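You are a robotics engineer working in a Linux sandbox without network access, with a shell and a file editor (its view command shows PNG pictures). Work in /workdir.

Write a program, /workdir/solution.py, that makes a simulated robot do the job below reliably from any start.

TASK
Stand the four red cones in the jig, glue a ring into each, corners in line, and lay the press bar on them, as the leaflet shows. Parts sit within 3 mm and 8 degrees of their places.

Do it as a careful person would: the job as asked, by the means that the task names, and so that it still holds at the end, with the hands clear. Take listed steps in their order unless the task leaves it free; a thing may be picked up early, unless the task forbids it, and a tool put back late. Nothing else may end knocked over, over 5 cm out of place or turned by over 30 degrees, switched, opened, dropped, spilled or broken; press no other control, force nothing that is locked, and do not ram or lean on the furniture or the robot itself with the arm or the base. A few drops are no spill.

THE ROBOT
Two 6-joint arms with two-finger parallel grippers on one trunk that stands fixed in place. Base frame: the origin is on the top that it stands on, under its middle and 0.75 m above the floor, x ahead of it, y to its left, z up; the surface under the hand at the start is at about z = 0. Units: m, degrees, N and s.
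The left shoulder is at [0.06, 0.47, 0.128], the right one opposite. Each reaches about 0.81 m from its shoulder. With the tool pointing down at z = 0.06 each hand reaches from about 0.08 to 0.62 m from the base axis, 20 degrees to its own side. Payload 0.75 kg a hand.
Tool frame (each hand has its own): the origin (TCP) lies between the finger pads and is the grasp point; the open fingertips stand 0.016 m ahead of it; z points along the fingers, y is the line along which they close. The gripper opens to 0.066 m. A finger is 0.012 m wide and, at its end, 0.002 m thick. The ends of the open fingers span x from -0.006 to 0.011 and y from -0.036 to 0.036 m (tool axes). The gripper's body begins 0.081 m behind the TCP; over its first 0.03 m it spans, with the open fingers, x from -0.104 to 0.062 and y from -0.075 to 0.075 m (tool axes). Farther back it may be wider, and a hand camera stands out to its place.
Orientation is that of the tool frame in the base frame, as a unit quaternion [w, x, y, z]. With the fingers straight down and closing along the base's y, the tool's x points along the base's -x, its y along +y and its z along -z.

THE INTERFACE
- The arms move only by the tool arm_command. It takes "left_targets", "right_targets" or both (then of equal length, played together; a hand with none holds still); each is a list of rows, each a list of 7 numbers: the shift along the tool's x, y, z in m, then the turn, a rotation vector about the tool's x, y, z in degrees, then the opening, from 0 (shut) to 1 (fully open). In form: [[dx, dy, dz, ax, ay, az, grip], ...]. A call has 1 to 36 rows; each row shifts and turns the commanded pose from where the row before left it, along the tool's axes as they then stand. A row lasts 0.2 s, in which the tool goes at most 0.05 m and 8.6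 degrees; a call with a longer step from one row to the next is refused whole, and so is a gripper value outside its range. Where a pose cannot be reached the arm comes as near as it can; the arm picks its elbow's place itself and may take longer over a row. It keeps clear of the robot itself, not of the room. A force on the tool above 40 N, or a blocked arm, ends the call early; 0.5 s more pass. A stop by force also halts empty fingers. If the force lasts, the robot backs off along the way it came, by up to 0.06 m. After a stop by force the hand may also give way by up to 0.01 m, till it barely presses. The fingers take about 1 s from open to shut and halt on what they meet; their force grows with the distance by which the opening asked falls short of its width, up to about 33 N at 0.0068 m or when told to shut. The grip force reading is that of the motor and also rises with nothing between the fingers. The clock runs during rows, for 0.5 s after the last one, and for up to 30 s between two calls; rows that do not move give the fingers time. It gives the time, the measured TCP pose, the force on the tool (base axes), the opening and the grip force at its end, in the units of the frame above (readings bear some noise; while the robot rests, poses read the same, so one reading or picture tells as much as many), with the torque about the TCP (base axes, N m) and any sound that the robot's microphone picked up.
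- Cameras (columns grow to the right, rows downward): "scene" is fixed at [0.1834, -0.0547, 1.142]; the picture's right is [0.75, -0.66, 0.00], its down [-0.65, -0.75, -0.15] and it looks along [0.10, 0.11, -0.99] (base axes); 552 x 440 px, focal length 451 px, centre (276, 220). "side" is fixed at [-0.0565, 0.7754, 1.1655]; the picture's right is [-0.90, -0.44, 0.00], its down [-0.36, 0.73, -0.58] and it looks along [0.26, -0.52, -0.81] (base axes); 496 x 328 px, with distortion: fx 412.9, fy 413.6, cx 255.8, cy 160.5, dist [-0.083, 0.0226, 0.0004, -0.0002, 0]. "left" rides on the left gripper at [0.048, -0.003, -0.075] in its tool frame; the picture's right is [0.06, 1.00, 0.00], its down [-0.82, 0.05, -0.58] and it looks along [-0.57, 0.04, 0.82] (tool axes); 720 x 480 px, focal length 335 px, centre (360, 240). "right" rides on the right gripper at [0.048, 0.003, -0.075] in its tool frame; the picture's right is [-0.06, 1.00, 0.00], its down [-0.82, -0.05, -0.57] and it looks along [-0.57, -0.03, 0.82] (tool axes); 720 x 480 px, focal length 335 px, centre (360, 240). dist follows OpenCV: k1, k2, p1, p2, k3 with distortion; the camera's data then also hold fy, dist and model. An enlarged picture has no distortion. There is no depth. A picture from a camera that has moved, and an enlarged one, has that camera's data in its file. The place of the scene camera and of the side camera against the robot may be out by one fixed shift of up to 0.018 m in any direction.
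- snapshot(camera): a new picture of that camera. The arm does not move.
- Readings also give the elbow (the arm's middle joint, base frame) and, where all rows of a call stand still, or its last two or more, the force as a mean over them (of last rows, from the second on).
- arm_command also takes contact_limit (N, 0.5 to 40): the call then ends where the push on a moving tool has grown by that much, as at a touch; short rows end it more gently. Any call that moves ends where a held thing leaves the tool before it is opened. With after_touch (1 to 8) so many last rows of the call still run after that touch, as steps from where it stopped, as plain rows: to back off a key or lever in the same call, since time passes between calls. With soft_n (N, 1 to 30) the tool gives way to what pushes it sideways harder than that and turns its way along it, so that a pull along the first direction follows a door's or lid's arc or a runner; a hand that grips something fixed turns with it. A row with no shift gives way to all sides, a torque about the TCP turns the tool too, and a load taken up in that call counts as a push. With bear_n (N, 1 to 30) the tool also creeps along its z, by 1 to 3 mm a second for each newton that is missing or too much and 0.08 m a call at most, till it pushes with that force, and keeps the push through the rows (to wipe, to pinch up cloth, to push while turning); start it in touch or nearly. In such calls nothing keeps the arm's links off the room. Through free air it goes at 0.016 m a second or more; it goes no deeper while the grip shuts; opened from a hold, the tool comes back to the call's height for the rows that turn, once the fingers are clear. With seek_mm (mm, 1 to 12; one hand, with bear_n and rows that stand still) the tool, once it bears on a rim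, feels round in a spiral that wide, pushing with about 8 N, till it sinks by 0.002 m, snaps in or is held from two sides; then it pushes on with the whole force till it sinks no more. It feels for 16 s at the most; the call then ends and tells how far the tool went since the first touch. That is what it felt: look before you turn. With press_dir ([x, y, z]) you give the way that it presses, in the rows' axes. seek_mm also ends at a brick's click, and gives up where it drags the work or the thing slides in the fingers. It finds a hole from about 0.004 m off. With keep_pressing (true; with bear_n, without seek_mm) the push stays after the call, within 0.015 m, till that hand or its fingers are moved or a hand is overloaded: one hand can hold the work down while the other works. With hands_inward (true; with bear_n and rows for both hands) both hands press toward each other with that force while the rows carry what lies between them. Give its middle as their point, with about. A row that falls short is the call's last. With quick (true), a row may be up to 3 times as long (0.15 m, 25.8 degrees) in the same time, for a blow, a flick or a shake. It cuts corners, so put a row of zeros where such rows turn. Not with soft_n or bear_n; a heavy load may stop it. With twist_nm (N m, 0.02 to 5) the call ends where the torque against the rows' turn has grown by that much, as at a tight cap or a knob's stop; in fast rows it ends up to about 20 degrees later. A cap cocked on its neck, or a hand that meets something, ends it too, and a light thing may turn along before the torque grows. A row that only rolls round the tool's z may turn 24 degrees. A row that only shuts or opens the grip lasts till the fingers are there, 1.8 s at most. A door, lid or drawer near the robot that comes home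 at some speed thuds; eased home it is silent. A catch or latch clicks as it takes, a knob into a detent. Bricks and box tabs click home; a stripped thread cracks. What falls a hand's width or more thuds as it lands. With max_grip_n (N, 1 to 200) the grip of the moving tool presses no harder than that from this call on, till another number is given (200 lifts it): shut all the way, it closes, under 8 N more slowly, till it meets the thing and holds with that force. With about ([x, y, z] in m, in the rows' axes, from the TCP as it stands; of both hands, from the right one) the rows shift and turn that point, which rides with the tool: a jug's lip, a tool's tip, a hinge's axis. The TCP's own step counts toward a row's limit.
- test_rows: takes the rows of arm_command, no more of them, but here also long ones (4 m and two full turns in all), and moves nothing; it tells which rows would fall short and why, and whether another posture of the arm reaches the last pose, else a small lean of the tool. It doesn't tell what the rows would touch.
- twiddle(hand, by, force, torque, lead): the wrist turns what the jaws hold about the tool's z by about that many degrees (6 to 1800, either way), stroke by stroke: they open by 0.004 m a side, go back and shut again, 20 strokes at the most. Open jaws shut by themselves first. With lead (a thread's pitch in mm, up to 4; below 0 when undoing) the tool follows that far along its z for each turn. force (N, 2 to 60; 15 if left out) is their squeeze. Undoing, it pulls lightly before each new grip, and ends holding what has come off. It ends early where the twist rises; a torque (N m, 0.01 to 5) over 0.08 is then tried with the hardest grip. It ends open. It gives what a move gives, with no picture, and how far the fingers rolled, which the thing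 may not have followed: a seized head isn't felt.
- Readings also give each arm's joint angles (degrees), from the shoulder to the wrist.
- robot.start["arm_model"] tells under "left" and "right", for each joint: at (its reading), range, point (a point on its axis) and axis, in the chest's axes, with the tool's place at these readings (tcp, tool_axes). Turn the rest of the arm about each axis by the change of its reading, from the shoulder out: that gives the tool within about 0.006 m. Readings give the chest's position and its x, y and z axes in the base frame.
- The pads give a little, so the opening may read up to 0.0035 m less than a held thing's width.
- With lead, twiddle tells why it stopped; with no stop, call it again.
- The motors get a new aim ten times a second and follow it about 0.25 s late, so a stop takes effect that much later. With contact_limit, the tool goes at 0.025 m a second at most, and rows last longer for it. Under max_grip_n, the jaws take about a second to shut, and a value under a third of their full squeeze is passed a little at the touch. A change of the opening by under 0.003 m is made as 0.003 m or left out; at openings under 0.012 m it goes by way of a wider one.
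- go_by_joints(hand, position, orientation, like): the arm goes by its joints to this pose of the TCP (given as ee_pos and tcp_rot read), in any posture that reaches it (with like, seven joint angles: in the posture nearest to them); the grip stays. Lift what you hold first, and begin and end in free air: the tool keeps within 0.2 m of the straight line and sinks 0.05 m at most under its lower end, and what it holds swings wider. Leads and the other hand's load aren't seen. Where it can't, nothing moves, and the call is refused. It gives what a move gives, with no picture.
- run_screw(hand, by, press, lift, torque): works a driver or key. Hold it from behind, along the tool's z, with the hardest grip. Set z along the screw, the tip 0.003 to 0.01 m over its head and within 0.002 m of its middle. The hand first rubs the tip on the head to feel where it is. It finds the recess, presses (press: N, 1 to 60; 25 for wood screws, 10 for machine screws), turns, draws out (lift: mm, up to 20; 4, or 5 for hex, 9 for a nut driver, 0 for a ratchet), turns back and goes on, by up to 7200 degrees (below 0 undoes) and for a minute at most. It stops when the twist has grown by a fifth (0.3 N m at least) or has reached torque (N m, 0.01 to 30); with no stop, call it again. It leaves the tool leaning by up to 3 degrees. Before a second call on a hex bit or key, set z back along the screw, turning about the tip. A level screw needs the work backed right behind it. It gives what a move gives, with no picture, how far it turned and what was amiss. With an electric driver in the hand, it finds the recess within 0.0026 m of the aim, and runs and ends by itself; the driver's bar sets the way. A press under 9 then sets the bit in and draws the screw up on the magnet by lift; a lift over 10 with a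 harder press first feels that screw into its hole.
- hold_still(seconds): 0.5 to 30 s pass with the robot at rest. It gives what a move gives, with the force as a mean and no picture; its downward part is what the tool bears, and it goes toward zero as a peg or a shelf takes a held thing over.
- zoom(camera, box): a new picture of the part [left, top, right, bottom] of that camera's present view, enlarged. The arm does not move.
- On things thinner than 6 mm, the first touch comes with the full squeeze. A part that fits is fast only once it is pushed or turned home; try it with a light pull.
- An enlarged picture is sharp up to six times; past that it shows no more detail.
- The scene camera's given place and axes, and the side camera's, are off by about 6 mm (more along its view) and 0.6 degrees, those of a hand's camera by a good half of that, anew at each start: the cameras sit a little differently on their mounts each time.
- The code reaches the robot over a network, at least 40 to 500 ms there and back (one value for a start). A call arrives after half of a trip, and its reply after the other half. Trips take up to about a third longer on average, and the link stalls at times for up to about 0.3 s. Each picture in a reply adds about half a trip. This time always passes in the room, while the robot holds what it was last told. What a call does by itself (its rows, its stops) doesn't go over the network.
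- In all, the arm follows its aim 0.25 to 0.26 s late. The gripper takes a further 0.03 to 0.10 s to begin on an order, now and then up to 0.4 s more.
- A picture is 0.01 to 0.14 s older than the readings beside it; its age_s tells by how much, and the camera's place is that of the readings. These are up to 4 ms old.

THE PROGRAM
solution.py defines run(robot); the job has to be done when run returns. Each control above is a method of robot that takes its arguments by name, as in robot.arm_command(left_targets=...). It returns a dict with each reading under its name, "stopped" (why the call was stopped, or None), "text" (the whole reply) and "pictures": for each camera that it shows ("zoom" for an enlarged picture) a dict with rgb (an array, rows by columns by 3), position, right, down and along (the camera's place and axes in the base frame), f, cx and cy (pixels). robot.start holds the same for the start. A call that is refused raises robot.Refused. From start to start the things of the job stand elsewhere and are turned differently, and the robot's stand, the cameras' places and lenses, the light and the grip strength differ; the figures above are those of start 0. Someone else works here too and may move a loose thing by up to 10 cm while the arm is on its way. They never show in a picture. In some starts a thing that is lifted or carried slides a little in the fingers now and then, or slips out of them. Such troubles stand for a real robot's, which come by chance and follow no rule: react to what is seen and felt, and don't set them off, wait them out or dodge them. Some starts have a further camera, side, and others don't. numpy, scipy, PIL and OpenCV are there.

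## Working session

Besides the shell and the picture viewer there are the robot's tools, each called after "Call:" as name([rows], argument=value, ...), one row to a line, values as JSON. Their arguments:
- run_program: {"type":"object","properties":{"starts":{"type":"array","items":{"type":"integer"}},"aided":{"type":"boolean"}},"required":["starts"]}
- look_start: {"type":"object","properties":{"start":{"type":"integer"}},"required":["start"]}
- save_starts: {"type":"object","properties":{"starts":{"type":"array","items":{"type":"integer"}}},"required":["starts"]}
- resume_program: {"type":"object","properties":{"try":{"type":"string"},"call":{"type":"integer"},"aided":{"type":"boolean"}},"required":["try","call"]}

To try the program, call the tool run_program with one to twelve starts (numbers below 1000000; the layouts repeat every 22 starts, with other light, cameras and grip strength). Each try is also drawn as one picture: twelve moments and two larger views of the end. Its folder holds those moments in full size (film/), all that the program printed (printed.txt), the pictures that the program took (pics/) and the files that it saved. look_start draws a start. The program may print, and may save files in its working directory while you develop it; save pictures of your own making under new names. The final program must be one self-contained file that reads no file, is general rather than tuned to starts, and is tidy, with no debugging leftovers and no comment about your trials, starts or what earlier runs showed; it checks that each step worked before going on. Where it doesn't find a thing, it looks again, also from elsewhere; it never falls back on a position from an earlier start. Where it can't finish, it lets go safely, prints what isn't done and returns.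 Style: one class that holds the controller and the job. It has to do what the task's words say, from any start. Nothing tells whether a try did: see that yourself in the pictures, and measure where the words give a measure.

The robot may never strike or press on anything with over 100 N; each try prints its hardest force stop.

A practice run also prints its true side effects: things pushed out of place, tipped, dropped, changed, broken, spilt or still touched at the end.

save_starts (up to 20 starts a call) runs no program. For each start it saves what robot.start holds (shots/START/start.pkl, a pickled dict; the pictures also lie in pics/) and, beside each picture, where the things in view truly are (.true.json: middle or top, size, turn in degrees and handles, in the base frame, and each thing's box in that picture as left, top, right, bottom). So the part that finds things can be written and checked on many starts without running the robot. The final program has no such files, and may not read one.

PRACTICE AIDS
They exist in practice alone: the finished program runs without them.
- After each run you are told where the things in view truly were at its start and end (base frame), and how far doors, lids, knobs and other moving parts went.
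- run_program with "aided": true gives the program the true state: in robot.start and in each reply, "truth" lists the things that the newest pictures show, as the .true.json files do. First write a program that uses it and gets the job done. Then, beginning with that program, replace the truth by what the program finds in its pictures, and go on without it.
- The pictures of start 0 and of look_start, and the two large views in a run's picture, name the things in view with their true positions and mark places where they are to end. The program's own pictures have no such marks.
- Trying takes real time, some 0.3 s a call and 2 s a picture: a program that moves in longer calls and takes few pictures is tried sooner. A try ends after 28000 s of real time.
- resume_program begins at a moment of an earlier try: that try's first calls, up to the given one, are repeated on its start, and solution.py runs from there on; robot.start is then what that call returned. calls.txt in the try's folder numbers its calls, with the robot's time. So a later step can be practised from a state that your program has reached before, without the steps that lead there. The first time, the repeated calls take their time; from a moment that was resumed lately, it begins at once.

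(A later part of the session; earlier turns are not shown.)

```bash
cd /workdir; cat dev/harness.py; cat dev/drop.py dev/x13_main.py
```

```text
# ================= development harness (not part of the final program)
import time, pickle, traceback, copy, os
np.set_printoptions(precision=2, suppress=True, linewidth=200)
LOG = open('log.txt', 'w')
def P(*a):
    print(*a, file=LOG, flush=True)
def overlay(view, items, blockers=()):
    im = np.clip(255 * (view.rgb[..., ::-1] * 0.8) ** 0.8, 0, 255).astype(np.uint8).copy()
    for parts, rel, bl, col in items:
        e = visible_edges(view, parts, rel, bl, 3)
        for u in project(view, carry(rel, e.points)): cv2.circle(im, (int(u[0]), int(u[1])), 0, col, -1)
    return im
class Counting:
    def __init__(s, robot):
        s.robot = robot; s.start = robot.start; s.Refused = robot.Refused; s.n = 0; s.t = robot.start.get('time_s', 0); s.truth = robot.start.get('truth'); s.last = robot.start
    def __getattr__(s, k):
        f = getattr(s.robot, k)
        def g(**kw):
            r = f(**kw); s.n += 1; s.t = r.get('time_s', s.t); s.last = r
            if r.get('truth'): s.truth = r['truth']
            if r.get('stopped'): P('   STOP', r['stopped'], '|', r['text'][:600].replace('\n', ' / '))
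            elif k == 'arm_command':
                extra = [l for l in r['text'].split('\n') if not any(w in l.split(':')[0] for w in ('left_', 'right_', 'chest', 'time_s'))]
                if extra and extra != getattr(Counting, 'seen', None): Counting.seen = extra; P('   TEXT', extra)
            return r
        return g
CEN = {'cone': (0, 0, -.0495), 'ring': (0, 0, .008), 'bottle': (0, 0, .054), 'bar': (0, 0, .024)}
class Dev(Assembly):
    def __init__(s, robot):
        s.robot = robot
        if 'scene' in robot.start.get('pictures', {}) and robot.start.get('time_s', 1) < .5: super().__init__(robot)
    def tag(s): return f'[{s.robot.n} {s.robot.t:.0f}s]'
    def absorb(s, camera, name, fit, wanted=True):
        before = s.seen_from(camera, name); odd = s.weigh(camera, name, fit)[2]
        ok = super().absorb(camera, name, fit, wanted)
        msg = ''
        k = name.split()[0]
        if s.robot.truth and k in CEN:
            c = carry(s.place(name), CEN[k]); T = [t for t in s.robot.truth if k in t['name']]
            if T:
                b = min(T, key=lambda t: norm(c - t['centre'])); msg = f"truth err {(c - b['centre']) * 1e3} yaw {b['yaw']} tilt {b['tilt']}"
        P(s.tag(), ' fit', camera[:5], name, f'sh {fit.share:.2f} n {fit.count} odd {odd:.0f} d', to_twist(inv(before) @ s.seen_from(camera, name)).round(1), 'local', to_twist(s.nodes[name].local).round(1) if s.nodes[name].parent else '', msg, '' if ok else 'REFUSED')
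        return ok
    def observe(s, view, name, wanted=False):
        r = super().observe(view, name, wanted)
        if r is False: P(s.tag(), ' MISS', view.camera, name)
        view.drawn = getattr(view, 'drawn', []) + [(kind_of(name).parts, s.seen_from(view.camera, name), s.blockers(view, name), (0, 255, 0) if r else (0, 0, 255))]
        cv2.imwrite(f'o{view.n:03d}_{view.source}.jpg', overlay(view, view.drawn))
        return r
    def view_of(s, camera, picture):
        v = super().view_of(camera, picture); v.n = s.robot.n
        if camera in SIDE: P(s.tag(), ' creep', to_twist(inv(s.arms[camera].tool) @ camera_pose(picture) @ inv(CAMERA_MOUNT[camera])))
        return v
    def match_resting(s, camera, label, spot):
        f = super().match_resting(camera, label, spot); P(s.tag(), ' spot', camera, label, spot[:2] * 1e3, f'{f.share:.2f} {f.count} m {f.merit:.2f}'); return f
    def match_tumbled(s, view, label, spot):
        t = time.process_time(); fs = super().match_tumbled(view, label, spot)
        P(s.tag(), ' TUMBLE', label, spot[:2] * 1e3, [f'{f.share:.2f}/{f.count}/{f.merit:.2f}/t{angle_between((view.frame @ f.relative)[:3, 2], Z):.0f}' for f in fs[:4]], f'cpu {time.process_time() - t:.1f}'); return fs
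    def discover_tumbled(s, view, overview, label, spot):
        name = s.missing(label)[0]; super().discover_tumbled(view, overview, label, spot)
        if name in s.nodes: F = s.place(name); P(s.tag(), ' FOUND', name, carry(F, CEN[label]) * 1e3, 'on jig', carry(s.seen_from('jig', name), CEN[label]) * 1e3, f'tilt {angle_between(F[:3, 2], Z):.0f} head {heading(F[:, 2]):.0f} rest', is_at_rest(label, F))
    def look_down(s, spot):
        P(s.tag(), ' LOOK', spot * 1e3); return super().look_down(spot)
    def play(s, hand, path, speed, pressing=False):
        a = s.arms[hand]; lean = a.lean.copy(); q0 = s.joints(hand)
        super().play(hand, path, speed, pressing)
        e = s.joints(hand) - path[-1]; T = chain(hand, path[-1])[-1]
        P(s.tag(), hand[0], 'q', s.joints(hand).round(0), 'dq', (path[-1] - q0).round(1), 'e', e.round(2), 'flip', ((a.lean - lean) / 2).astype(int), 'mm', ((chain(hand, s.joints(hand))[-1] - T)[:3, 3] * 1e3).round(1), f'w {a.width * 1e3:.1f}')
    def set_grip(s, hand, opening, **kw):
        n = s.robot.n; super().set_grip(hand, opening, **kw)
        if n != s.robot.n: P(s.tag(), 'grip', hand, opening, kw, s.arms[hand].width, s.robot.last[hand + '_finger_force'])
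    def route(s, hand, start, goal):
        t = time.process_time(); p = super().route(hand, start, goal)
        P(s.tag(), ' route', len(p), f'gap {s.gaps(hand, p, load=s.load_of(hand)).min() * 1e3:.0f} cpu {time.process_time() - t:.1f}'); return p
    def best_bead(s, hand, socket, grasp):
        t = time.process_time(); c, d = super().best_bead(hand, socket, grasp); B = d[0] if d else np.eye(4); P(s.tag(), f' bead {hand[0]} s{socket} c{c:.0f} az{heading(B[:,2]):.0f} t{angle_between(B[:3,2],-Z):.0f} h{heading((B@grasp)[:,2]):.0f} cpu {time.process_time() - t:.1f}'); return c, d
    def best_rest(s, hand, name, grasp):
        t = time.process_time(); c, p = super().best_rest(hand, name, grasp); P(s.tag(), f' rest {hand} {name} c{c:.0f}', None if p is None else to_twist(inv(s.homes[name]) @ p).round(), f'cpu {time.process_time() - t:.1f}'); return c, p
    def check_fresh(s, socket, needed):
        P(s.tag(), f' AGE s{socket} {s.clock - s.fresh_until[socket] + OPEN_TIME:.1f} needed {needed}'); super().check_fresh(socket, needed)
    def check_seat(s, name):
        F = s.seen_from('jig', name); k = label_of(name); r = super().check_seat(name)
        if k in SEAT_HEIGHT and F[2, 3] > .08: P(s.tag(), ' SEAT', name, min((to_twist(inv(seat) @ F) for j in range(4) for seat in seats_of(k, j)), key=norm).round(1), r)
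        return r
    def forget(s, name):
        P(s.tag(), ' FORGET', name); super().forget(name)
    def attempt(s, action):
        def g():
            try: action()
            except (RuntimeError, s.robot.Refused) as e: P(s.tag(), '!! TROUBLE', e); raise
        return super().attempt(g)
    def best_grasp(s, names, grip, onward):
        t = time.process_time(); h, n, g = super().best_grasp(names, grip, onward); T = s.place(n) @ g
        P(s.tag(), ' grasp', h, n, s.place(n)[:3, 3] * 1e3, f'head {heading(-T[:,0] if T[2,2] < -.99 else T[:,2]):.0f} slant {angle_between(T[:3,2],-Z):.0f} on thing {angle_between(g[:3,2],-Z):.0f} at {g[2,3]*1e3:.0f} tips {lowest_point(fingertips(.066), T)*1e3:.0f} cpu {time.process_time() - t:.1f}'); return h, n, g
    def glue_on(s, k):
        d = super().glue_on(k); P(s.tag(), f' GLUE {k} area {d:.0f} pic {s.robot.n}'); return d
    def hole_misses(s):
        m = super().hole_misses(); t = (m * 1e3).round(1).tolist()
        if t != getattr(Dev, 'hm', None): Dev.hm = t; P(s.tag(), ' HOLES', t)
        return m
    def glide(s, hand, *tools, **kw):
        super().glide(hand, *tools, **kw); L = s.arms[hand].load
        if L and 'jig' in s.nodes:
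            F = s.seen_from('jig', L) @ (NOZZLE if L == 'bottle' else np.eye(4)); k = 0 if L == 'bar' else SOCKET_Y[np.argmin(abs(SOCKET_Y - F[1, 3]))]
            P(s.tag(), ' AT', L, (F[:3, 3] - [0, k, SEAT_HEIGHT.get(label_of(L), .1165)]) * 1e3, 'rot', rotvec(F), f'miss {s.miss(hand, tools[-1]):.1f} F', s.robot.last.get(hand + '_wrist_force'))
    def checkpoint(s, label):
        pickle.dump({k: v for k, v in s.__dict__.items() if k != 'robot'}, open(f'cp_{label}.pkl', 'wb')); P(s.tag(), 'CHECKPOINT', label, 'call', s.robot.n)
        P('   offsets', {h: a.offsets for h, a in s.arms.items()})
    def restore(s, path):
        s.__dict__.update(pickle.load(open(path, 'rb')))
        st = path.split('_start')[1].split('/')[0]
        s.robot.start = {**s.robot.start, 'pictures': {c: {**__import__('json').load(open(f'{os.path.dirname(path)}/pics/000_{c}.json')), 'rgb': cv2.imread(f'{os.path.dirname(path)}/pics/000_{c}.png')} for c in ('scene', 'left', 'right')}} if not hasattr(s, 'lenses') else s.robot.start
        if not hasattr(s, 'lenses'): s.lenses = {c: lens_of(p) for c, p in s.robot.start['pictures'].items()}
        for a in s.arms.values(): a.opening = getattr(a, 'opening', .066); a.adrift = getattr(a, 'adrift', False)
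        if 'left_ee_pos' in s.robot.start: s.take_readings(s.robot.start)
for _n in [n for n in ('prepare', 'pick', 'stand_cone', 'lay_bead', 'glue_ring', 'lay_bar', 'recover', 'set_down', 'put_back', 'search') if hasattr(Assembly, n)]:
    def _wrap(_n=_n):
        def f(s, *a, **k):
            P(s.tag(), '==', _n, [x for x in a if isinstance(x, (str, int))])
            r = getattr(Assembly, _n)(s, *a, **k)
            if _n not in ('set_down', 'lay_bead'): s.checkpoint(f'{s.robot.n:03d}_{_n}')
            return r
        setattr(Dev, _n, f)
    _wrap()
def run(robot):
    job = Dev(Counting(robot))
    try: main(job)
    except Exception: P(traceback.format_exc()); print(traceback.format_exc()[-400:])
    P(job.tag(), 'END cpu', time.process_time())
def main(job): job.work()
# ---- test drops: the harness opens the fingers somewhere along a carry
RNG = np.random.default_rng(int(time.time() * 1000) % 100000 + os.getpid())
Dev.armed = None      # share of the next loaded swing at which the fingers open
_swing = Dev.swing
def swing(s, hand, goal):
    a = s.arms[hand]
    if a.load and s.wants_drop(a.load):
        out = s.line(hand, *a.way_out); way = s.route(hand, out[-1], goal)
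        path = np.vstack([out, way]); n = len(paced(hand, path, GRIPS[label_of(a.load)].pace))
        s.armed = max(1, int(RNG.uniform(.08, 1) * n))
    _swing(s, hand, goal)
Dev.swing = swing
_send = Dev.send
def send(s, hand, rows, **kw):
    a = s.arms[hand]
    if s.armed is not None and a.load:
        if s.armed >= len(rows) and len(rows) == 36: s.armed -= 36
        else:
            k = min(s.armed, len(rows) - 1); s.armed = None
            rows = [list(r) for r in rows[:k + 2]]
            for r in rows[k:]: r[6] = 1.0
            s.take_readings(s.robot.arm_command(**{hand + '_targets': rows})); s.restart_command(hand); a.grip = 1.0; a.opening = FULL_OPENING
            name = a.load; s.dropped = (name, s.place(name)); P(s.tag(), ' DROP', name, s.place(name)[:3, 3] * 1e3, 'tilt', round(angle_between(s.place(name)[:3, 2], Z)))
            s.slipped(hand) if hasattr(s, 'slipped') else None
            a.load, s.last_let_go = None, s.clock
            s.forget(name); raise RuntimeError(f"the {name} slipped out of the fingers")
    _send(s, hand, rows, **kw)
Dev.send = send
def main(job):
    job.wants_drop = lambda name: False
    job.take_readings(job.robot.hold_still(seconds=0.5)); job.prepare()
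    def truth(k): return [(np.round(np.array(t['centre']) * 1e3).tolist(), t['tilt'], t['yaw']) for t in job.robot.truth or [] if k in t['name']]
    def clean(label):
        job.left_to_do = lambda: []; t0 = job.clock; job.tries.clear(); n = 0
        for n in range(7):
            if n and not job.chores() and not job.missing(*KINDS): break
            if not job.attempt(job.next_step):
                job.upset = True; any(job.attempt(job.recover) for _ in range(3))
        del job.left_to_do
        job.attempt(job.review); ok = not job.chores() and not job.missing(*KINDS)
        P(job.tag(), 'RESULT', label, 'OK' if ok else 'STUCK', 'steps', n, f'{job.clock - t0:.0f}s', truth(label)); print('RESULT', label, ok, n)
        job.upset = not ok
        return ok
    def sample(label, action):
        job.dropped = None; job.wants_drop = lambda name: True
        job.attempt(action); job.wants_drop = lambda name: False; job.upset = True
        any(job.attempt(job.recover) for _ in range(3))
        job.robot.snapshot(camera='scene'); P(job.tag(), 'LANDED', label, truth(label))
        return clean(label)
    mode = MODE(job)
    if mode == 'cone':
        for k in range(4):
            if ('cone', k) not in job.seated and not sample('cone', lambda: job.stand_cone(k)): return
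            if ('cone', k) not in job.seated and not job.attempt(lambda: job.stand_cone(k)): return
    else:
        for k in range(4):
            if not job.attempt(lambda: job.stand_cone(k)):
                job.upset = True; job.recover(); clean('cone')
                if ('cone', k) not in job.seated: job.stand_cone(k)
            job.attempt(job.review)
    def ring(k):
        hand, seat = job.fetch('ring', k); job.hover(hand, seat, GRIPS['ring'].hover)
    def bottle(k):
        hand = job.pick("bottle", GRIPS['bottle'], job.loose, lambda hand, _, grasp: job.best_bead(hand, k, grasp)[0])
        back = RNG.random() < .5; want, job.wants_drop = job.wants_drop, lambda name: not back
        job.hover(hand, job.best_bead(hand, k, inv(job.load_of(hand)[1]))[1][4], .03)
        job.wants_drop = want; job.carry_home(hand)
    def bar():
        hand, seat = job.fetch('bar', 0); job.hover(hand, seat, GRIPS['bar'].hover)
    todo = dict(cone=['bottle', 'ring'], bottle=['bottle'] * 4 + ['ring'] * 2, ring=['ring'] * 5 + ['bottle'])[mode]; stuck = set()
    for label in todo + ['bar']:
        k = int(RNG.integers(4))
        if not sample(label, dict(ring=lambda: ring(k), bottle=lambda: bottle(k), bar=bar)[label]): return
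def MODE(job): return ('cone', 'bottle', 'bottle', 'ring')[int(RNG.integers(4))]
def _cp(s, label):
    if 'search' in label or 'put_back' in label or 'recover' in label: pickle.dump({k: v for k, v in s.__dict__.items() if k not in ('robot', 'wants_drop', 'left_to_do')}, open(f'cp_{label}.pkl', 'wb')); P(s.tag(), 'CHECKPOINT', label)
Dev.checkpoint = _cp
```

```bash
cd /workdir; for s in 4 11; do echo "=== $s"; ./lg 043_start$s 200 | grep -E "DROP|LANDED|FOUND|FORGET|MISS|grasp|rest|TROUBLE|STOP|RESULT" | head -70; done
```

```text
=== 4
[29 47s] grasp left cone 1 [445.81 397.72 33.59] head -178 slant 13 on thing 58 at -34 tips 12 cpu 0.6
[53 86s] MISS scene camera cone 4
[53 86s] FORGET cone 4
[53 86s] MISS scene camera ring 2
[55 86s] grasp left cone 2 [444.78 278.79 33.56] head -7 slant 0 on thing 71 at -35 tips 11 cpu 0.6
[75 127s] MISS scene camera ring 2
[76 127s] grasp left cone 3 [314.5 286.09 33.54] head 5 slant 0 on thing 71 at -35 tips 11 cpu 0.3
[95 167s] MISS scene camera ring 2
[97 167s] grasp left cone 4 [314.39 391.16 33.59] head -4 slant 0 on thing 71 at -35 tips 11 cpu 0.2
[120 210s] MISS scene camera ring 1
[121 210s] MISS scene camera ring 2
[122 210s] grasp right bottle [441.43 -335.87 0.02] head 120 slant 68 on thing 68 at 48 tips 34 cpu 9.0
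[134 257s] DROP bottle [410.63 -318.93 172.92] tilt 55
[134 257s] FORGET bottle
[134 257s] !! TROUBLE the bottle slipped out of the fingers
[137 264s] LANDED bottle [([343.0, -327.0, 10.0], 91, -86.0)]
[138 264s] MISS scene camera ring 2
[140 264s] MISS scene camera ring 1
[141 264s] MISS scene camera ring 2
[146 273s] FOUND bottle [336.62 -328.78 15.43] on jig [58.53 -296.01 15.66] tilt 87 head -177 rest False
[148 299s] rest right bottle c349 [-0. -0. -15. 0. -0. -0.] cpu 0.0
[148 299s] rest right bottle c255 [-0. -0. -15. 0. -0. -0.] cpu 0.0
[148 299s] rest right bottle c272 [-0. -0. -15. 0. -0. -0.] cpu 0.0
[148 299s] rest right bottle c299 [-0. -0. -15. 0. -0. -0.] cpu 0.0
[148 299s] rest right bottle c422 [-0. -0. -30. 0. -0. -0.] cpu 0.0
[148 299s] rest right bottle c494 [5. -1. -15. 1. 3. 1.] cpu 0.0
[148 299s] rest right bottle c643 [5. -0. -30. 1. 3. 1.] cpu 0.1
[148 299s] rest right bottle c572 [5. -1. -15. 1. 2. 2.] cpu 0.1
[148 299s] grasp right bottle [390.48 -325.8 12.97] head 14 slant 28 on thing 60 at 51 tips 3 cpu 1.8
[150 307s] rest right bottle c280 [-0. -0. -15. 0. -0. -0.] cpu 0.0
[150 307s] rest right bottle c360 [-0. -0. -15. 0. -0. -0.] cpu 0.0
[150 307s] rest right bottle c506 [5. -1. -15. 1. 3. 1.] cpu 0.1
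[150 307s] grasp right bottle [390.66 -325.76 13.13] head 23 slant 18 on thing 72 at 50 tips 2 cpu 2.4
[152 313s] rest right bottle c320 [-0. -0. -15. 0. -0. -0.] cpu 0.0
[152 313s] rest right bottle c470 [-0. -0. -30. 0. -0. -0.] cpu 0.0
[152 313s] rest right bottle c606 [10. -1. -15. 2. 8. 2.] cpu 0.1
[152 313s] rest right bottle c456 [5. -1. -15. 1. 3. 1.] cpu 0.1
[152 313s] grasp right bottle [391.07 -326.08 12.16] head 22 slant 18 on thing 72 at 43 tips 5 cpu 1.7
[162 329s] rest right bottle c317 [-0. -0. -15. -1. -1. -0.] cpu 0.0
[164 335s] rest right bottle c328 [-0. -0. -14. -1. -1. -0.] cpu 0.0
[169 348s] MISS scene camera ring 2
[170 348s] RESULT bottle OK steps 1 84s [([447.0, -328.0, 54.0], 0, -132.0)]
[172 353s] grasp right bottle [441.94 -331. -0.] head 114 slant 68 on thing 68 at 48 tips 34 cpu 6.0
[184 386s] rest right bottle c34 [-0. -0. -0. 2. -0. 0.] cpu 0.0
[185 392s] DROP bottle [239.49 -154.45 243.41] tilt 130
[185 392s] FORGET bottle
[185 392s] !! TROUBLE the bottle slipped out of the fingers
[188 400s] LANDED bottle []
[189 400s] MISS scene camera ring 1
[190 400s] MISS scene camera ring 2
[192 400s] MISS scene camera ring 2
[197 411s] FOUND bottle [182.18 -126.03 8.82] on jig [-96.19 -94. 9.23] tilt 97 head 149 rest False
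[199 434s] rest right bottle c193 [0. -0. -15. -0. -0. 0.] cpu 0.0
[199 434s] rest right bottle c422 [5. -1. -15. 1. 3. 1.] cpu 0.1
[199 434s] rest right bottle c469 [5. -1. -15. 1. 2. 2.] cpu 0.1
[199 434s] grasp right bottle [228.28 -153.39 15.28] head -29 slant 37 on thing 60 at 33 tips 3 cpu 2.4
[201 441s] rest right bottle c270 [0. -0. -15. -0. -0. 0.] cpu 0.0
[201 441s] rest left bottle cinf None cpu 0.2
[201 441s] rest right bottle c347 [5. -1. -15. 1. 3. 1.] cpu 0.0
[201 441s] grasp right bottle [228.23 -153.43 11.08] head -28 slant 22 on thing 72 at 43 tips 3 cpu 2.0
[211 458s] rest right bottle c208 [0. -0. -14. -1. -0. 0.] cpu 0.0
[213 467s] rest right bottle c210 [0. -0. -13. -1. -0. 0.] cpu 0.0
[217 478s] MISS scene camera ring 1
[218 478s] MISS scene camera bottle
[219 478s] RESULT bottle OK steps 1 78s [([448.0, -326.0, 54.0], 0, -145.0)]
[221 484s] grasp right bottle [443.03 -329.49 0.01] head 106 slant 68 on thing 68 at 48 tips 34 cpu 8.5
[234 519s] rest right bottle c10 [0. -0. -1. -0. 1. 1.] cpu 0.0
[235 524s] DROP bottle [324.5 -218.06 255.23] tilt 138
[235 524s] FORGET bottle
[235 524s] !! TROUBLE the bottle slipped out of the fingers
=== 11
[27 22s] MISS right camera cone 4
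[30 33s] grasp left cone 2 [454.04 397.6 33.59] head -177 slant 13 on thing 58 at -34 tips 12 cpu 0.4
[53 62s] grasp left cone 4 [458.19 278.29 33.56] head -6 slant 0 on thing 71 at -35 tips 11 cpu 0.6
[72 91s] grasp left cone 1 [328.46 390.25 33.5] head -4 slant 0 on thing 71 at -35 tips 11 cpu 0.5
[92 121s] grasp left cone 3 [327.38 284.37 33.54] head -175 slant 13 on thing 58 at -42 tips 12 cpu 0.2
[111 149s] grasp right ring 4 [444.49 -373.07 0.05] head 8 slant 0 on thing 0 at 27 tips 11 cpu 1.8
[122 171s] DROP ring 4 [428.62 -346.24 133.08] tilt 12
[122 171s] FORGET ring 4
[122 171s] !! TROUBLE the ring 4 slipped out of the fingers
[125 175s] LANDED ring [([175.0, 4.0, 8.0], 0, -75.0), ([283.0, -444.0, 8.0], 0, 128.0), ([436.0, -360.0, 8.0], 0, 11.0), ([228.0, -336.0, 8.0], 0, 105.0)]
[131 179s] FOUND ring 4 [445.42 -367.38 8.] on jig [153.3 -330.84 8.44] tilt 0 head -68 rest True
[131 179s] rest right ring 4 c202 [-0. 0. -15. 0. 0. 0.] cpu 0.0
[131 179s] rest right ring 4 c34 [-0. 0. -0. 0. 0. 0.] cpu 0.0
[131 179s] rest right ring 4 c252 [-0. 0. -15. 0. 0. 0.] cpu 0.0
[131 179s] rest right ring 4 c300 [-0. 0. -30. 0. 0. 0.] cpu 0.1
[131 179s] rest right ring 4 c0 [-0. 0. -0. 0. 0. 0.] cpu 0.1
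[131 179s] grasp right ring 4 [445.42 -367.37 0.] head -109 slant 15 on thing 15 at 26 tips 10 cpu 1.1
[140 198s] rest right ring 4 c0 [-0. 0. 0. -0. 1. 0.] cpu 0.1
[142 205s] rest right ring 4 c0 [-0. 0. 0. -0. 1. 0.] cpu 0.1
[146 212s] RESULT ring OK steps 1 38s [([175.0, 4.0, 8.0], 0, -75.0), ([283.0, -444.0, 8.0], 0, 128.0), ([437.0, -367.0, 8.0], 0, -172.0), ([228.0, -336.0, 8.0], 0, 105.0)]
[146 212s] grasp right ring 4 [445.26 -373.88 0.] head 8 slant 0 on thing 0 at 27 tips 11 cpu 2.1
[156 229s] DROP ring 4 [310.16 -203.15 201.29] tilt 11
[156 229s] FORGET ring 4
[156 229s] !! TROUBLE the ring 4 slipped out of the fingers
[159 234s] LANDED ring [([175.0, 4.0, 8.0], 0, -75.0), ([283.0, -444.0, 8.0], 0, 128.0), ([353.0, -274.0, 16.0], 33, 61.0), ([228.0, -336.0, 8.0], 0, 105.0)]
[160 234s] MISS scene camera bottle
[161 234s] MISS scene camera bottle
[161 234s] FORGET bottle
[166 238s] FOUND ring 4 [361.94 -281.17 16.15] on jig [69.75 -245.01 16.6] tilt 32 head 152 rest False
[170 246s] FOUND bottle [431.65 -309.8 3.8] on jig [139.49 -273.62 4.22] tilt 91 head -26 rest False
[170 246s] rest right ring 4 c351 [-0. 0. -15. 0. 0. 1.] cpu 0.1
[170 246s] rest right ring 4 c359 [-0. 0. -15. 0. 0. 1.] cpu 0.1
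[170 246s] rest right ring 4 c227 [-0. 0. -15. 0. 0. 1.] cpu 0.1
[170 246s] rest right ring 4 c308 [-0. 0. -15. 0. 0. 1.] cpu 0.1
[170 246s] rest right ring 4 c324 [-0. 0. -15. 0. 0. 1.] cpu 0.1
[170 246s] grasp right ring 4 [365.68 -283.18 9.33] head 82 slant 23 on thing 45 at 19 tips 6 cpu 1.5
[179 278s] rest right ring 4 c271 [-0. 0. -14. 2. -1. 1.] cpu 0.1
[182 289s] rest right ring 4 c224 [-0. 0. -14. 6. -3. 1.] cpu 0.0
[188 304s] !! TROUBLE neither hand has a way to take the bottle
[192 313s] !! TROUBLE neither hand has a way to take the bottle
[196 319s] rest right bottle c1108 [4. 13. 150. -4. -6. 3.] cpu 0.4
[196 319s] grasp right bottle [382.29 -286.73 5.63] head -27 slant 5 on thing 84 at 40 tips 2 cpu 2.2
[206 332s] rest right bottle c1099 [4. 13. 149. -4. -6. 3.] cpu 0.3
[208 337s] rest right bottle c1098 [4. 13. 150. -4. -6. 3.] cpu 0.3
[212 346s] RESULT ring OK steps 4 113s [([175.0, 4.0, 8.0], 0, -75.0), ([283.0, -444.0, 8.0], 0, 128.0), ([445.0, -368.0, 8.0], 0, -66.0), ([228.0, -336.0, 8.0], 0, 105.0)]
[214 350s] grasp right ring 4 [454.04 -374.54 0.] head 55 slant 0 on thing 0 at 27 tips 10 cpu 2.0
[225 364s] DROP ring 4 [398.46 -303.04 164.76] tilt 13
[225 364s] FORGET ring 4
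[225 364s] !! TROUBLE the ring 4 slipped out of the fingers
[228 369s] LANDED ring [([175.0, 4.0, 8.0], 0, -75.0), ([283.0, -444.0, 8.0], 0, 128.0), ([486.0, -311.0, 8.0], 180, -63.0), ([228.0, -336.0, 8.0], 0, 105.0)]
[234 373s] FOUND ring 4 [495.14 -318. 8.2] on jig [203.14 -282.16 8.69] tilt 180 head 169 rest False
[234 373s] rest right ring 4 c23 [-70. 0. 0. 0. -17. 26.] cpu 0.1
[234 373s] grasp right ring 4 [495.15 -318. 16.2] head 57 slant 45 on thing 135 at 9 tips -4 cpu 0.7
 STOP stopped in row 1 (right hand): the force on the tool passed its limit at 45 N (the readings are from after the stop); the commanded pose is now the measured one | time_s: 394.1 / left_ee_pos: [0
[243 394s] !! TROUBLE the right arm was stopped: stopped in row 1 (right hand): the force on the tool passed its limit at 45 N (the readings are from after the stop); the commanded pose is now the mea
[246 401s] rest right ring 4 c22 [-70. 0. 0. 0. -17. 26.] cpu 0.0
[246 401s] grasp right ring 4 [495.11 -317.79 17.06] head 56 slant 46 on thing 135 at 9 tips -4 cpu 0.5
 STOP stopped in row 2 (right hand): the force on the tool passed its limit at 43 N (the readings are from after the stop); the commanded pose is now the measured one | time_s: 413.8 / left_ee_pos: [0
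[254 414s] !! TROUBLE the right arm was stopped: stopped in row 2 (right hand): the force on the tool passed its limit at 43 N (the readings are from after the stop); the commanded pose is now the mea
[257 421s] rest right ring 4 c22 [-70. 0. 0. 0. -17. 26.] cpu 0.0
[257 421s] rest right ring 4 c92 [-80. 0. 0. 0. -14. 30.] cpu 0.0
[257 421s] rest right ring 4 c558 [57. -57. 25. 7. 12. 30.] cpu 0.0
[257 421s] grasp right ring 4 [495.38 -317.97 16.95] head 56 slant 46 on thing 135 at 9 tips -4 cpu 0.6
 STOP stopped in row 2 (right hand): the force on the tool passed its limit at 44 N (the readings are from after the stop); the commanded pose is now the measured one | time_s: 435.0 / left_ee_pos: [0
[266 435s] !! TROUBLE the right arm was stopped: stopped in row 2 (right hand): the force on the tool passed its limit at 44 N (the readings are from after the stop); the commanded pose is now the mea
[269 442s] MISS scene camera ring 4
[270 442s] rest right ring 4 c141 [-30. 52. -0. -8. -4. 29.] cpu 0.1
[270 442s] rest right ring 4 c92 [-80. 0. 0. 0. -14. 30.] cpu 0.0
[270 442s] rest right ring 4 c556 [57. -57. 25. 7. 12. 30.] cpu 0.1
[270 442s] rest right ring 4 c49 [-80. 0. 0. 0. -8. 30.] cpu 0.0
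```

```bash
cd /workdir; ./lg 043_start11 260 | sed -n '/^\[234 373s\] grasp/,/^\[246/p' | head -40; grep -m1 STOP runs/043_start11/log.txt; echo; ./lg 043_start4 200 | grep -E "DROP|LANDED|FOUND|FORGET|grasp|TROUBLE|STOP|RESULT" | tail -32
```

```text
[234 373s] grasp right ring 4 [495.15 -318. 16.2] head 57 slant 45 on thing 135 at 9 tips -4 cpu 0.7
[234 373s] route 48 gap 45 cpu 0.0
[235 388s] r q [-4. 9. 125. 67. 42. 68.] dq [-22.3 4.1 34.5 65.9 -32.6 79.9] e [0.07 -0.19 -0.14 -0.14 0.53 0.12] flip [-1 0 0 0 0 1] mm [-0.4 1.7 2.2] w 65.9
[236 388s] fit right ring 4 sh 0.93 n 87 odd 0 d [-0.4 -0.2 -0.1 1.3 0.3 -0.9] local truth err [9.11 -6.75 0.87] yaw -63.0 tilt 180 
[237 390s] r q [1. 16. 123. 75. 37. 62.] dq [4.4 6.8 -1.9 8.1 -4.8 -6.2] e [-0.06 0.03 0.09 -0.33 0.04 0.42] flip [1 0 -1 0 0 -1] mm [-1.1 -0.5 -1.1] w 65.9
[238 390s] fit right ring 4 sh 0.93 n 113 odd 0 d [-0.2 -0.1 0. 0.5 0. -0.3] local truth err [9.05 -6.7 1.04] yaw -63.0 tilt 180 
[239 391s] r q [3. 20. 121. 81. 35. 58.] dq [3.2 5.1 -2.5 6.2 -2.5 -4.6] e [-0.7 -0.99 0.29 -0.21 0.15 0.07] flip [0 0 0 0 0 0] mm [1.2 -4.9 6.1] w 65.9
[240 392s] r q [3. 21. 121. 82. 35. 57.] dq [0.7 1. -0.3 0.2 -0.2 -0.] e [-0.67 -0.66 0.07 0.61 0.32 -0.43] flip [0 0 0 0 0 0] mm [2.9 -3.9 5.8] w 65.9
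[241 392s] fit right ring 4 sh 0.96 n 133 odd 1 d [-0.1 -0.1 0.3 -0.3 -0. -0.1] local truth err [8.05 -6.69 1.04] yaw -64.0 tilt 180 
[242 393s] r q [3. 21. 121. 82. 35. 57.] dq [0.7 0.6 0.1 0.1 -0.5 -0.1] e [-0.7 -0.6 -0.18 -0.35 0.52 0.35] flip [0 0 1 0 0 0] mm [2.7 -3.8 5.7] w 65.9
 STOP stopped in row 1 (right hand): the force on the tool passed its limit at 45 N (the readings are from after the stop); the commanded pose is now the measured one | time_s: 394.1 / left_ee_pos: [0.2847, 0.4807, 0.3794] / left_tcp_rot: [0.049, -0.01, 0.998,
[243 394s] !! TROUBLE the right arm was stopped: stopped in row 1 (right hand): the force on the tool passed its limit at 45 N (the readings are from after the stop); the commanded pose is now the measured one
[243 394s] == recover []
[244 396s] route 36 gap 41 cpu 0.0
[245 401s] r q [2. -20. 83. 1. 110. -1.] dq [-3.2 -42.6 -39.1 -82.1 76.8 -57.2] e [1.69 2.1 0.69 0.53 -1.73 -0.56] flip [0 0 0 0 0 0] mm [14.3 9. -11.4] w 65.9
[245 401s] CHECKPOINT 245_recover
[246 401s] fit scene jig sh 0.90 n 125 odd 0 d [0. -0. -0. 0. 0. 0.] local 
   STOP stopped in row 1 (right hand): the force on the tool passed its limit at 45 N (the readings are from after the stop); the commanded pose is now the measured one | time_s: 394.1 / left_ee_pos: [0.2847, 0.4807, 0.3794] / left_tcp_rot: [0.049, -0.01, 0.998, 0.03] / left_wrist_force: [-0.5, -0.1, 0.6] / left_moment: [0.02, 0.02, -0.04] / left_gripper_width: 0.0659 / left_finger_force: 0.0 / left_joint angles: [0.5, -21.6, 0.0, 81.8, -3.9, 114.2, -0.2] / left_elbow: [0.0049, 0.47, 0.429] / right_ee_pos: [0.4837, -0.3198, 0.0147] / right_tcp_rot: [-0.19, 0.793, 0.461, 0.351] / right_wrist_force: [0.1, 1.6, 0.2] / right_moment: [-0.06, -0.09, -0.03] / right_gripper_width: 0.0659 / right_finger_force: 0.0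 / right_joint angles: [4.2, 21.0, 0.0, 120.9, 81.8, 37.0, 54.9] / right_elbow: [0.2229, 

[295 666s] FOUND bottle [418.16 -288.85 54.] on jig [141.07 -256.57 54.62] tilt 0 head 114 rest True
[297 690s] grasp right bottle [418.17 -288.86 -0.] head -122 slant 12 on thing 12 at 51 tips 35 cpu 4.0
[313 729s] RESULT bottle OK steps 1 73s [([450.0, -324.0, 54.0], 0, -123.0)]
[315 734s] grasp right ring 4 [330.82 -493.59 -0.] head 22 slant 0 on thing 0 at 27 tips 10 cpu 1.8
[326 754s] DROP ring 4 [297.99 -268.44 201.58] tilt 16
[326 754s] FORGET ring 4
[326 754s] !! TROUBLE the ring 4 slipped out of the fingers
[329 760s] LANDED ring [([130.0, -1.0, 8.0], 0, -94.0), ([151.0, -349.0, 8.0], 0, 12.0), ([250.0, -361.0, 8.0], 0, 41.0), ([403.0, -298.0, 8.0], 180, 163.0)]
[338 769s] FOUND ring 4 [397.26 -300.59 9.25] on jig [120.32 -268.53 9.93] tilt 180 head 25 rest False
[338 769s] grasp right ring 4 [397.21 -300.61 17.25] head 43 slant 45 on thing 135 at 2 tips -3 cpu 0.7
 STOP stopped in row 2 (right hand): the force on the tool passed its limit at 44 N (the readings are from after the stop); the commanded pose is now the measured one | time_s: 793.2 / left_ee_pos: [0
[346 793s] !! TROUBLE the right arm was stopped: stopped in row 2 (right hand): the force on the tool passed its limit at 44 N (the readings are from after the stop); the commanded pose is now the mea
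[350 801s] grasp right ring 4 [397.57 -300.63 16.66] head 42 slant 30 on thing 150 at 5 tips -3 cpu 0.7
 STOP stopped in row 1 (right hand): the force on the tool passed its limit at 40 N (the readings are from after the stop); the commanded pose is now the measured one | time_s: 820.1 / left_ee_pos: [0
[359 820s] !! TROUBLE the right arm was stopped: stopped in row 1 (right hand): the force on the tool passed its limit at 40 N (the readings are from after the stop); the commanded pose is now the mea
[363 828s] grasp right ring 4 [397.6 -300.98 16.83] head 44 slant 45 on thing 135 at 2 tips -3 cpu 0.9
 STOP stopped in row 3 (right hand): the force on the tool passed its limit at 40 N (the readings are from after the stop); the commanded pose is now the measured one | time_s: 844.4 / left_ee_pos: [0
[369 844s] !! TROUBLE the right arm was stopped: stopped in row 3 (right hand): the force on the tool passed its limit at 40 N (the readings are from after the stop); the commanded pose is now the mea
[373 852s] grasp right ring 4 [397.88 -301.43 16.65] head 44 slant 30 on thing 150 at 5 tips -3 cpu 1.1
 STOP stopped in row 1 (right hand): the force on the tool passed its limit at 41 N (the readings are from after the stop); the commanded pose is now the measured one | time_s: 870.9 / left_ee_pos: [0
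[381 871s] !! TROUBLE the right arm was stopped: stopped in row 1 (right hand): the force on the tool passed its limit at 41 N (the readings are from after the stop); the commanded pose is now the mea
[386 879s] grasp right ring 4 [398.06 -301.7 16.75] head 45 slant 45 on thing 135 at 2 tips -3 cpu 0.9
 STOP stopped in row 2 (right hand): the force on the tool passed its limit at 40 N (the readings are from after the stop); the commanded pose is now the measured one | time_s: 897.4 / left_ee_pos: [0
[394 897s] !! TROUBLE the right arm was stopped: stopped in row 2 (right hand): the force on the tool passed its limit at 40 N (the readings are from after the stop); the commanded pose is now the mea
[398 905s] grasp right ring 4 [398.43 -302.08 16.52] head -76 slant 30 on thing 150 at 5 tips -3 cpu 1.4
[408 930s] FORGET ring 4
[408 930s] !! TROUBLE the fingers missed the ring 4
[420 947s] FOUND ring 4 [399.21 -302.73 9.07] on jig [122.41 -270.71 9.79] tilt 180 head 44 rest False
[420 947s] grasp right ring 4 [399.18 -302.76 17.07] head 44 slant 45 on thing 135 at 2 tips -3 cpu 0.7
 STOP stopped in row 5 (right hand): the force on the tool passed its limit at 40 N (the readings are from after the stop); the commanded pose is now the measured one | time_s: 967.5 / left_ee_pos: [0
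[425 968s] !! TROUBLE the right arm was stopped: stopped in row 5 (right hand): the force on the tool passed its limit at 40 N (the readings are from after the stop); the commanded pose is now the mea
[429 975s] RESULT ring STUCK steps 6 216s [([130.0, -1.0, 8.0], 0, -94.0), ([151.0, -349.0, 8.0], 0, 12.0), ([250.0, -361.0, 8.0], 0, 41.0), ([404.0, -300.0, 8.0], 180, 165.0)]
```

```bash
cd /workdir; for s in 1 3 6; do echo "=== $s"; ./lg 043_start$s 180 | grep -E "DROP|LANDED|FOUND|FORGET|grasp|TROUBLE|STOP|RESULT" | tail -22; done
```

```text
=== 1
[30 31s] grasp left cone 1 [450.1 349.68 33.58] head -177 slant 13 on thing 58 at -34 tips 12 cpu 0.4
[40 49s] DROP cone 1 [210.16 -103.36 153.88] tilt 25
[40 49s] FORGET cone 1
[40 49s] !! TROUBLE the cone 1 slipped out of the fingers
[43 55s] LANDED cone [([270.0, 234.0, 18.0], 71, 95.0), ([270.0, 346.0, 18.0], 71, 86.0), ([400.0, 236.0, 18.0], 71, 84.0), ([185.0, -61.0, 18.0], 71, 151.0)]
[45 55s] FORGET ring 3
[50 62s] FOUND cone 1 [185.28 -62. 17.69] on jig [-97.76 18.08 17.63] tilt 71 head -90 rest True
[54 79s] FOUND ring 3 [130.57 -129.19 8.04] on jig [-152.61 -49.28 8.24] tilt 0 head 112 rest True
[54 79s] grasp left cone 1 [185.71 -108.8 33.51] head -90 slant 0 on thing 71 at -35 tips 11 cpu 0.4
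[72 119s] RESULT cone OK steps 1 64s [([270.0, 234.0, 18.0], 71, 95.0), ([270.0, 346.0, 18.0], 71, 86.0), ([400.0, 236.0, 18.0], 71, 84.0), ([403.0, 340.0, 18.0], 71, -116.0)]
[72 119s] grasp left cone 1 [452.11 343.23 33.6] head -178 slant 13 on thing 58 at -34 tips 12 cpu 0.4
[93 149s] grasp left cone 2 [448.95 231.86 33.58] head -7 slant 0 on thing 71 at -35 tips 11 cpu 0.4
[103 166s] DROP cone 2 [293.76 -103.58 212.2] tilt 8
[103 166s] FORGET cone 2
[103 166s] !! TROUBLE the cone 2 slipped out of the fingers
[106 173s] LANDED cone [([270.0, 234.0, 18.0], 71, 95.0), ([270.0, 346.0, 18.0], 71, 86.0), ([284.0, 482.0, 331.0], 40, 98.0), ([283.0, -230.0, 67.0], 0, 150.0)]
[121 192s] FOUND cone 2 [269.73 344.27 27.73] on jig [-14.56 425.32 26.83] tilt 61 head -9 rest False
[121 192s] grasp left cone 2 [312.58 337.64 51.61] head 36 slant 13 on thing 71 at -35 tips 17 cpu 0.4
[123 210s] grasp left cone 2 [315.77 333.28 35.61] head 166 slant 11 on thing 60 at -54 tips 4 cpu 0.4
[141 234s] FORGET cone 4
[141 234s] RESULT cone STUCK steps 1 61s [([270.0, 234.0, 18.0], 71, 95.0), ([402.0, 234.0, 18.0], 71, 84.0), ([332.0, 385.0, 18.0], 71, 101.0), ([283.0, -230.0, 67.0], 0, 150.0)]
=== 3
[148 228s] grasp right bottle [241.35 -185.03 9.99] head 6 slant 30 on thing 60 at 45 tips 3 cpu 1.9
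[166 266s] RESULT bottle OK steps 1 75s [([347.0, -306.0, 54.0], 0, 96.0)]
[168 270s] grasp right bottle [351.9 -310.99 0.] head 98 slant 60 on thing 60 at 48 tips 33 cpu 6.5
[179 297s] DROP bottle [275.82 -124.27 223.04] tilt 125
[179 297s] FORGET bottle
[179 297s] !! TROUBLE the bottle slipped out of the fingers
[182 304s] LANDED bottle []
[184 304s] FORGET ring 1
[192 310s] FOUND ring 1 [50.32 -194.09 8.02] on jig [-235.83 -161.79 8.3] tilt 0 head -108 rest True
[196 318s] FOUND bottle [130.16 -163.58 11.24] on jig [-156.03 -131.1 11.4] tilt 99 head 7 rest False
[198 342s] grasp right bottle [77.26 -170.38 19.66] head -175 slant 27 on thing 72 at 42 tips 4 cpu 1.9
[205 357s] grasp right bottle [79.15 -169.39 12.48] head 174 slant 30 on thing 60 at 38 tips 3 cpu 2.1
[221 388s] RESULT bottle OK steps 1 83s [([344.0, -307.0, 54.0], 0, 98.0)]
[223 391s] grasp right bottle [348.22 -311.31 0.] head 84 slant 68 on thing 68 at 48 tips 34 cpu 7.6
[239 428s] DROP bottle [333.99 -298.19 35.94] tilt 0
[239 428s] FORGET bottle
[239 428s] !! TROUBLE the bottle slipped out of the fingers
[242 435s] LANDED bottle [([346.0, -368.0, 10.0], 91, 15.0)]
[250 439s] FOUND bottle [349.3 -372.42 11.06] on jig [63.96 -339.45 11.63] tilt 93 head -75 rest False
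[252 460s] grasp right bottle [335.11 -320.38 13.56] head 112 slant 33 on thing 60 at 45 tips 4 cpu 1.8
[269 489s] FORGET ring 2
[271 489s] RESULT bottle STUCK steps 1 54s [([348.0, -306.0, 54.0], 0, 96.0)]
=== 6
[644 1251s] FORGET bottle
[644 1251s] !! TROUBLE the bottle slipped out of the fingers
[647 1259s] LANDED bottle []
[654 1264s] FOUND bottle [411.11 -47.73 54.58] on jig [124.85 29.82 53.78] tilt 22 head -73 rest False
[656 1289s] grasp right bottle [405.05 -28.04 4.66] head 52 slant 29 on thing 24 at 53 tips 24 cpu 14.7
[673 1324s] RESULT bottle OK steps 1 65s []
[675 1327s] grasp right ring 3 [354.72 -394.6 0.07] head 37 slant 0 on thing 0 at 27 tips 10 cpu 1.5
[685 1340s] DROP ring 3 [235.72 -366.76 73.49] tilt 3
[685 1340s] FORGET ring 3
[685 1340s] !! TROUBLE the ring 3 slipped out of the fingers
[688 1344s] LANDED ring [([82.0, -274.0, 8.0], 0, -137.0), ([525.0, -454.0, 8.0], 0, 98.0), ([281.0, -369.0, 8.0], 0, 40.0), ([103.0, -184.0, 8.0], 0, -136.0)]
[698 1349s] FOUND ring 3 [288.75 -368.46 8.05] on jig [-1.71 -289.37 7.02] tilt 0 head -51 rest True
[698 1349s] grasp right ring 3 [288.75 -368.46 0.05] head 101 slant 28 on thing 28 at 25 tips 10 cpu 0.8
[716 1379s] RESULT ring OK steps 1 35s [([82.0, -274.0, 8.0], 0, -137.0), ([525.0, -454.0, 8.0], 0, 98.0), ([349.0, -396.0, 8.0], 0, 156.0), ([103.0, -184.0, 8.0], 0, -136.0)]
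[718 1386s] grasp right bar [433.39 -52.91 0.04] head 86 slant 16 on thing 16 at 47 tips 29 cpu 0.1
[730 1401s] DROP bar [336.35 -65.86 182.82] tilt 5
[730 1401s] FORGET bar
[730 1401s] !! TROUBLE the bar slipped out of the fingers
[733 1406s] LANDED bar [([373.0, -62.0, 24.0], 0, -84.0)]
[757 1450s] FOUND bar [378.34 -59.41 24.] on jig [91.83 18.13 23.2] tilt 0 head 171 rest True
[758 1460s] grasp right bar [378.34 -59.41 0.] head 97 slant 0 on thing 0 at 46 tips 30 cpu 0.1
[778 1488s] RESULT bar OK steps 1 82s [([428.0, -54.0, 24.0], 0, -94.0)]
```

```bash
cd /workdir; ls runs/043_start6 | grep -v -e '^o' -e '^cp' ; ls runs/043_start6/film | head -20; ./lg 043_start6 200 | grep -E "DROP|LANDED|FOUND|FORGET|grasp|TROUBLE|STOP|RESULT" | head -60
```

```text
calls.txt
film
film.png
log.txt
pics
printed.txt
solution.py
00_0s.png
01_249s.png
02_499s.png
03_737s.png
04_884s.png
05_1055s.png
06_1144s.png
07_1190s.png
08_1260s.png
09_1347s.png
10_1407s.png
11_1489s.png
[30 31s] grasp left cone 1 [445.29 354.75 33.56] head -176 slant 13 on thing 58 at -34 tips 12 cpu 0.5
[43 52s] DROP cone 1 [213.78 -169.87 178.33] tilt 14
[43 52s] FORGET cone 1
[43 52s] !! TROUBLE the cone 1 slipped out of the fingers
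[46 58s] LANDED cone [([270.0, 234.0, 18.0], 71, 95.0), ([270.0, 346.0, 18.0], 71, 86.0), ([400.0, 236.0, 18.0], 71, 84.0), ([178.0, -196.0, 18.0], 71, 13.0)]
[49 58s] FORGET ring 4
[55 64s] FOUND cone 1 [182.99 -198. 17.65] on jig [-104.95 -117.61 17.79] tilt 71 head -106 rest True
[59 80s] FOUND ring 4 [113.73 -188.33 7.99] on jig [-174.56 -107.31 8.11] tilt 0 head 151 rest True
[59 80s] grasp left cone 1 [170.74 -242.95 33.46] head -106 slant 34 on thing 105 at -48 tips 8 cpu 1.7
[68 106s] FORGET cone 1
[79 118s] FOUND cone 1 [183. -197.66 17.75] on jig [-105.04 -117.3 17.61] tilt 71 head -106 rest True
[79 118s] grasp left cone 1 [170.45 -242.85 33.59] head -105 slant 34 on thing 105 at -48 tips 8 cpu 2.5
[88 153s] FORGET cone 1
[99 164s] FOUND cone 1 [183.01 -198.05 17.66] on jig [-104.91 -117.55 17.48] tilt 71 head -106 rest True
[99 164s] grasp left cone 1 [170.29 -243.19 33.49] head -106 slant 34 on thing 105 at -48 tips 8 cpu 2.5
[108 202s] FORGET cone 1
[121 214s] FOUND cone 1 [183.07 -197.97 17.63] on jig [-104.73 -117.54 17.2] tilt 71 head -106 rest True
[121 214s] grasp left cone 1 [170.34 -243.1 33.49] head -106 slant 34 on thing 105 at -48 tips 8 cpu 2.5
[129 249s] FORGET cone 1
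[142 260s] FOUND cone 1 [182.78 -197.34 17.75] on jig [-104.94 -117.04 17.23] tilt 71 head -105 rest True
[142 260s] grasp left cone 1 [170.25 -242.52 33.61] head -105 slant 34 on thing 105 at -48 tips 8 cpu 2.7
[150 297s] FORGET cone 1
[164 309s] FOUND cone 1 [182.57 -197.28 17.76] on jig [-104.91 -117.01 17.15] tilt 71 head -105 rest True
[164 309s] !! TROUBLE the cone 1 doesn't stay in one place
[168 330s] grasp left cone 1 [169.91 -242.77 33.62] head -105 slant 34 on thing 105 at -48 tips 8 cpu 2.8
[175 350s] FORGET cone 1
[186 361s] FOUND cone 1 [182.81 -197.39 17.68] on jig [-104.76 -117.18 16.95] tilt 71 head -106 rest True
[186 361s] grasp left cone 1 [170.14 -242.55 33.5] head -106 slant 34 on thing 105 at -48 tips 8 cpu 2.1
[195 396s] FORGET cone 1
[209 409s] FOUND cone 1 [182.9 -197.71 17.63] on jig [-104.68 -117.5 16.85] tilt 71 head -106 rest True
[209 409s] grasp left cone 1 [170.19 -242.84 33.5] head -106 slant 34 on thing 105 at -48 tips 8 cpu 2.2
[218 446s] FORGET cone 1
[229 458s] FOUND cone 1 [182.72 -197.63 17.65] on jig [-104.77 -117.39 16.75] tilt 71 head -106 rest True
[229 458s] grasp left cone 1 [170.03 -242.77 33.51] head -106 slant 34 on thing 105 at -48 tips 8 cpu 2.0
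[237 492s] FORGET cone 1
[251 505s] FOUND cone 1 [182.86 -197.75 17.66] on jig [-104.62 -117.51 16.65] tilt 71 head -106 rest True
[251 505s] grasp left cone 1 [170.1 -242.88 33.5] head -106 slant 34 on thing 105 at -48 tips 8 cpu 1.9
[260 542s] FORGET cone 1
[274 554s] FOUND cone 1 [182.75 -197.27 17.69] on jig [-104.7 -117.11 16.61] tilt 71 head -106 rest True
[274 554s] !! TROUBLE the cone 1 doesn't stay in one place
[278 574s] grasp left cone 1 [169.97 -242.67 33.51] head -106 slant 34 on thing 105 at -48 tips 8 cpu 1.9
[286 594s] FORGET cone 1
[300 605s] FOUND cone 1 [182.78 -197.58 17.65] on jig [-104.67 -117.45 16.56] tilt 71 head -106 rest True
[300 605s] grasp left cone 1 [170.08 -242.71 33.52] head -106 slant 34 on thing 105 at -48 tips 8 cpu 1.9
[309 640s] FORGET cone 1
[321 652s] FOUND cone 1 [182.85 -197.6 17.64] on jig [-104.62 -117.46 16.53] tilt 71 head -106 rest True
[321 652s] grasp left cone 1 [170.14 -242.73 33.51] head -106 slant 34 on thing 105 at -48 tips 8 cpu 1.9
[330 685s] FORGET cone 1
[344 698s] FOUND cone 1 [182.59 -197.34 17.8] on jig [-104.92 -117.18 16.67] tilt 71 head -106 rest True
[344 698s] grasp left cone 1 [170.02 -242.51 33.66] head -105 slant 34 on thing 105 at -48 tips 8 cpu 2.1
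[352 729s] FORGET cone 1
[365 741s] FOUND cone 1 [182.92 -197.59 17.64] on jig [-104.63 -117.43 16.5] tilt 71 head -106 rest True
[365 741s] grasp left cone 1 [170.22 -242.72 33.51] head -106 slant 34 on thing 105 at -48 tips 8 cpu 2.2
[374 774s] FORGET cone 1
[386 786s] FOUND cone 1 [182.77 -197.13 17.68] on jig [-104.72 -117.02 16.49] tilt 71 head -106 rest True
[386 786s] !! TROUBLE the cone 1 doesn't stay in one place
[392 806s] grasp left cone 1 [170.29 -242.6 33.53] head -106 slant 34 on thing 105 at -48 tips 8 cpu 2.0
[399 825s] FORGET cone 1
[412 838s] FOUND cone 1 [183.13 -195.75 16.19] on jig [-104.48 -115.78 15.03] tilt 72 head -105 rest True
[412 838s] grasp left cone 1 [170.62 -241.17 31.38] head -106 slant 33 on thing 105 at -48 tips 6 cpu 1.4
```

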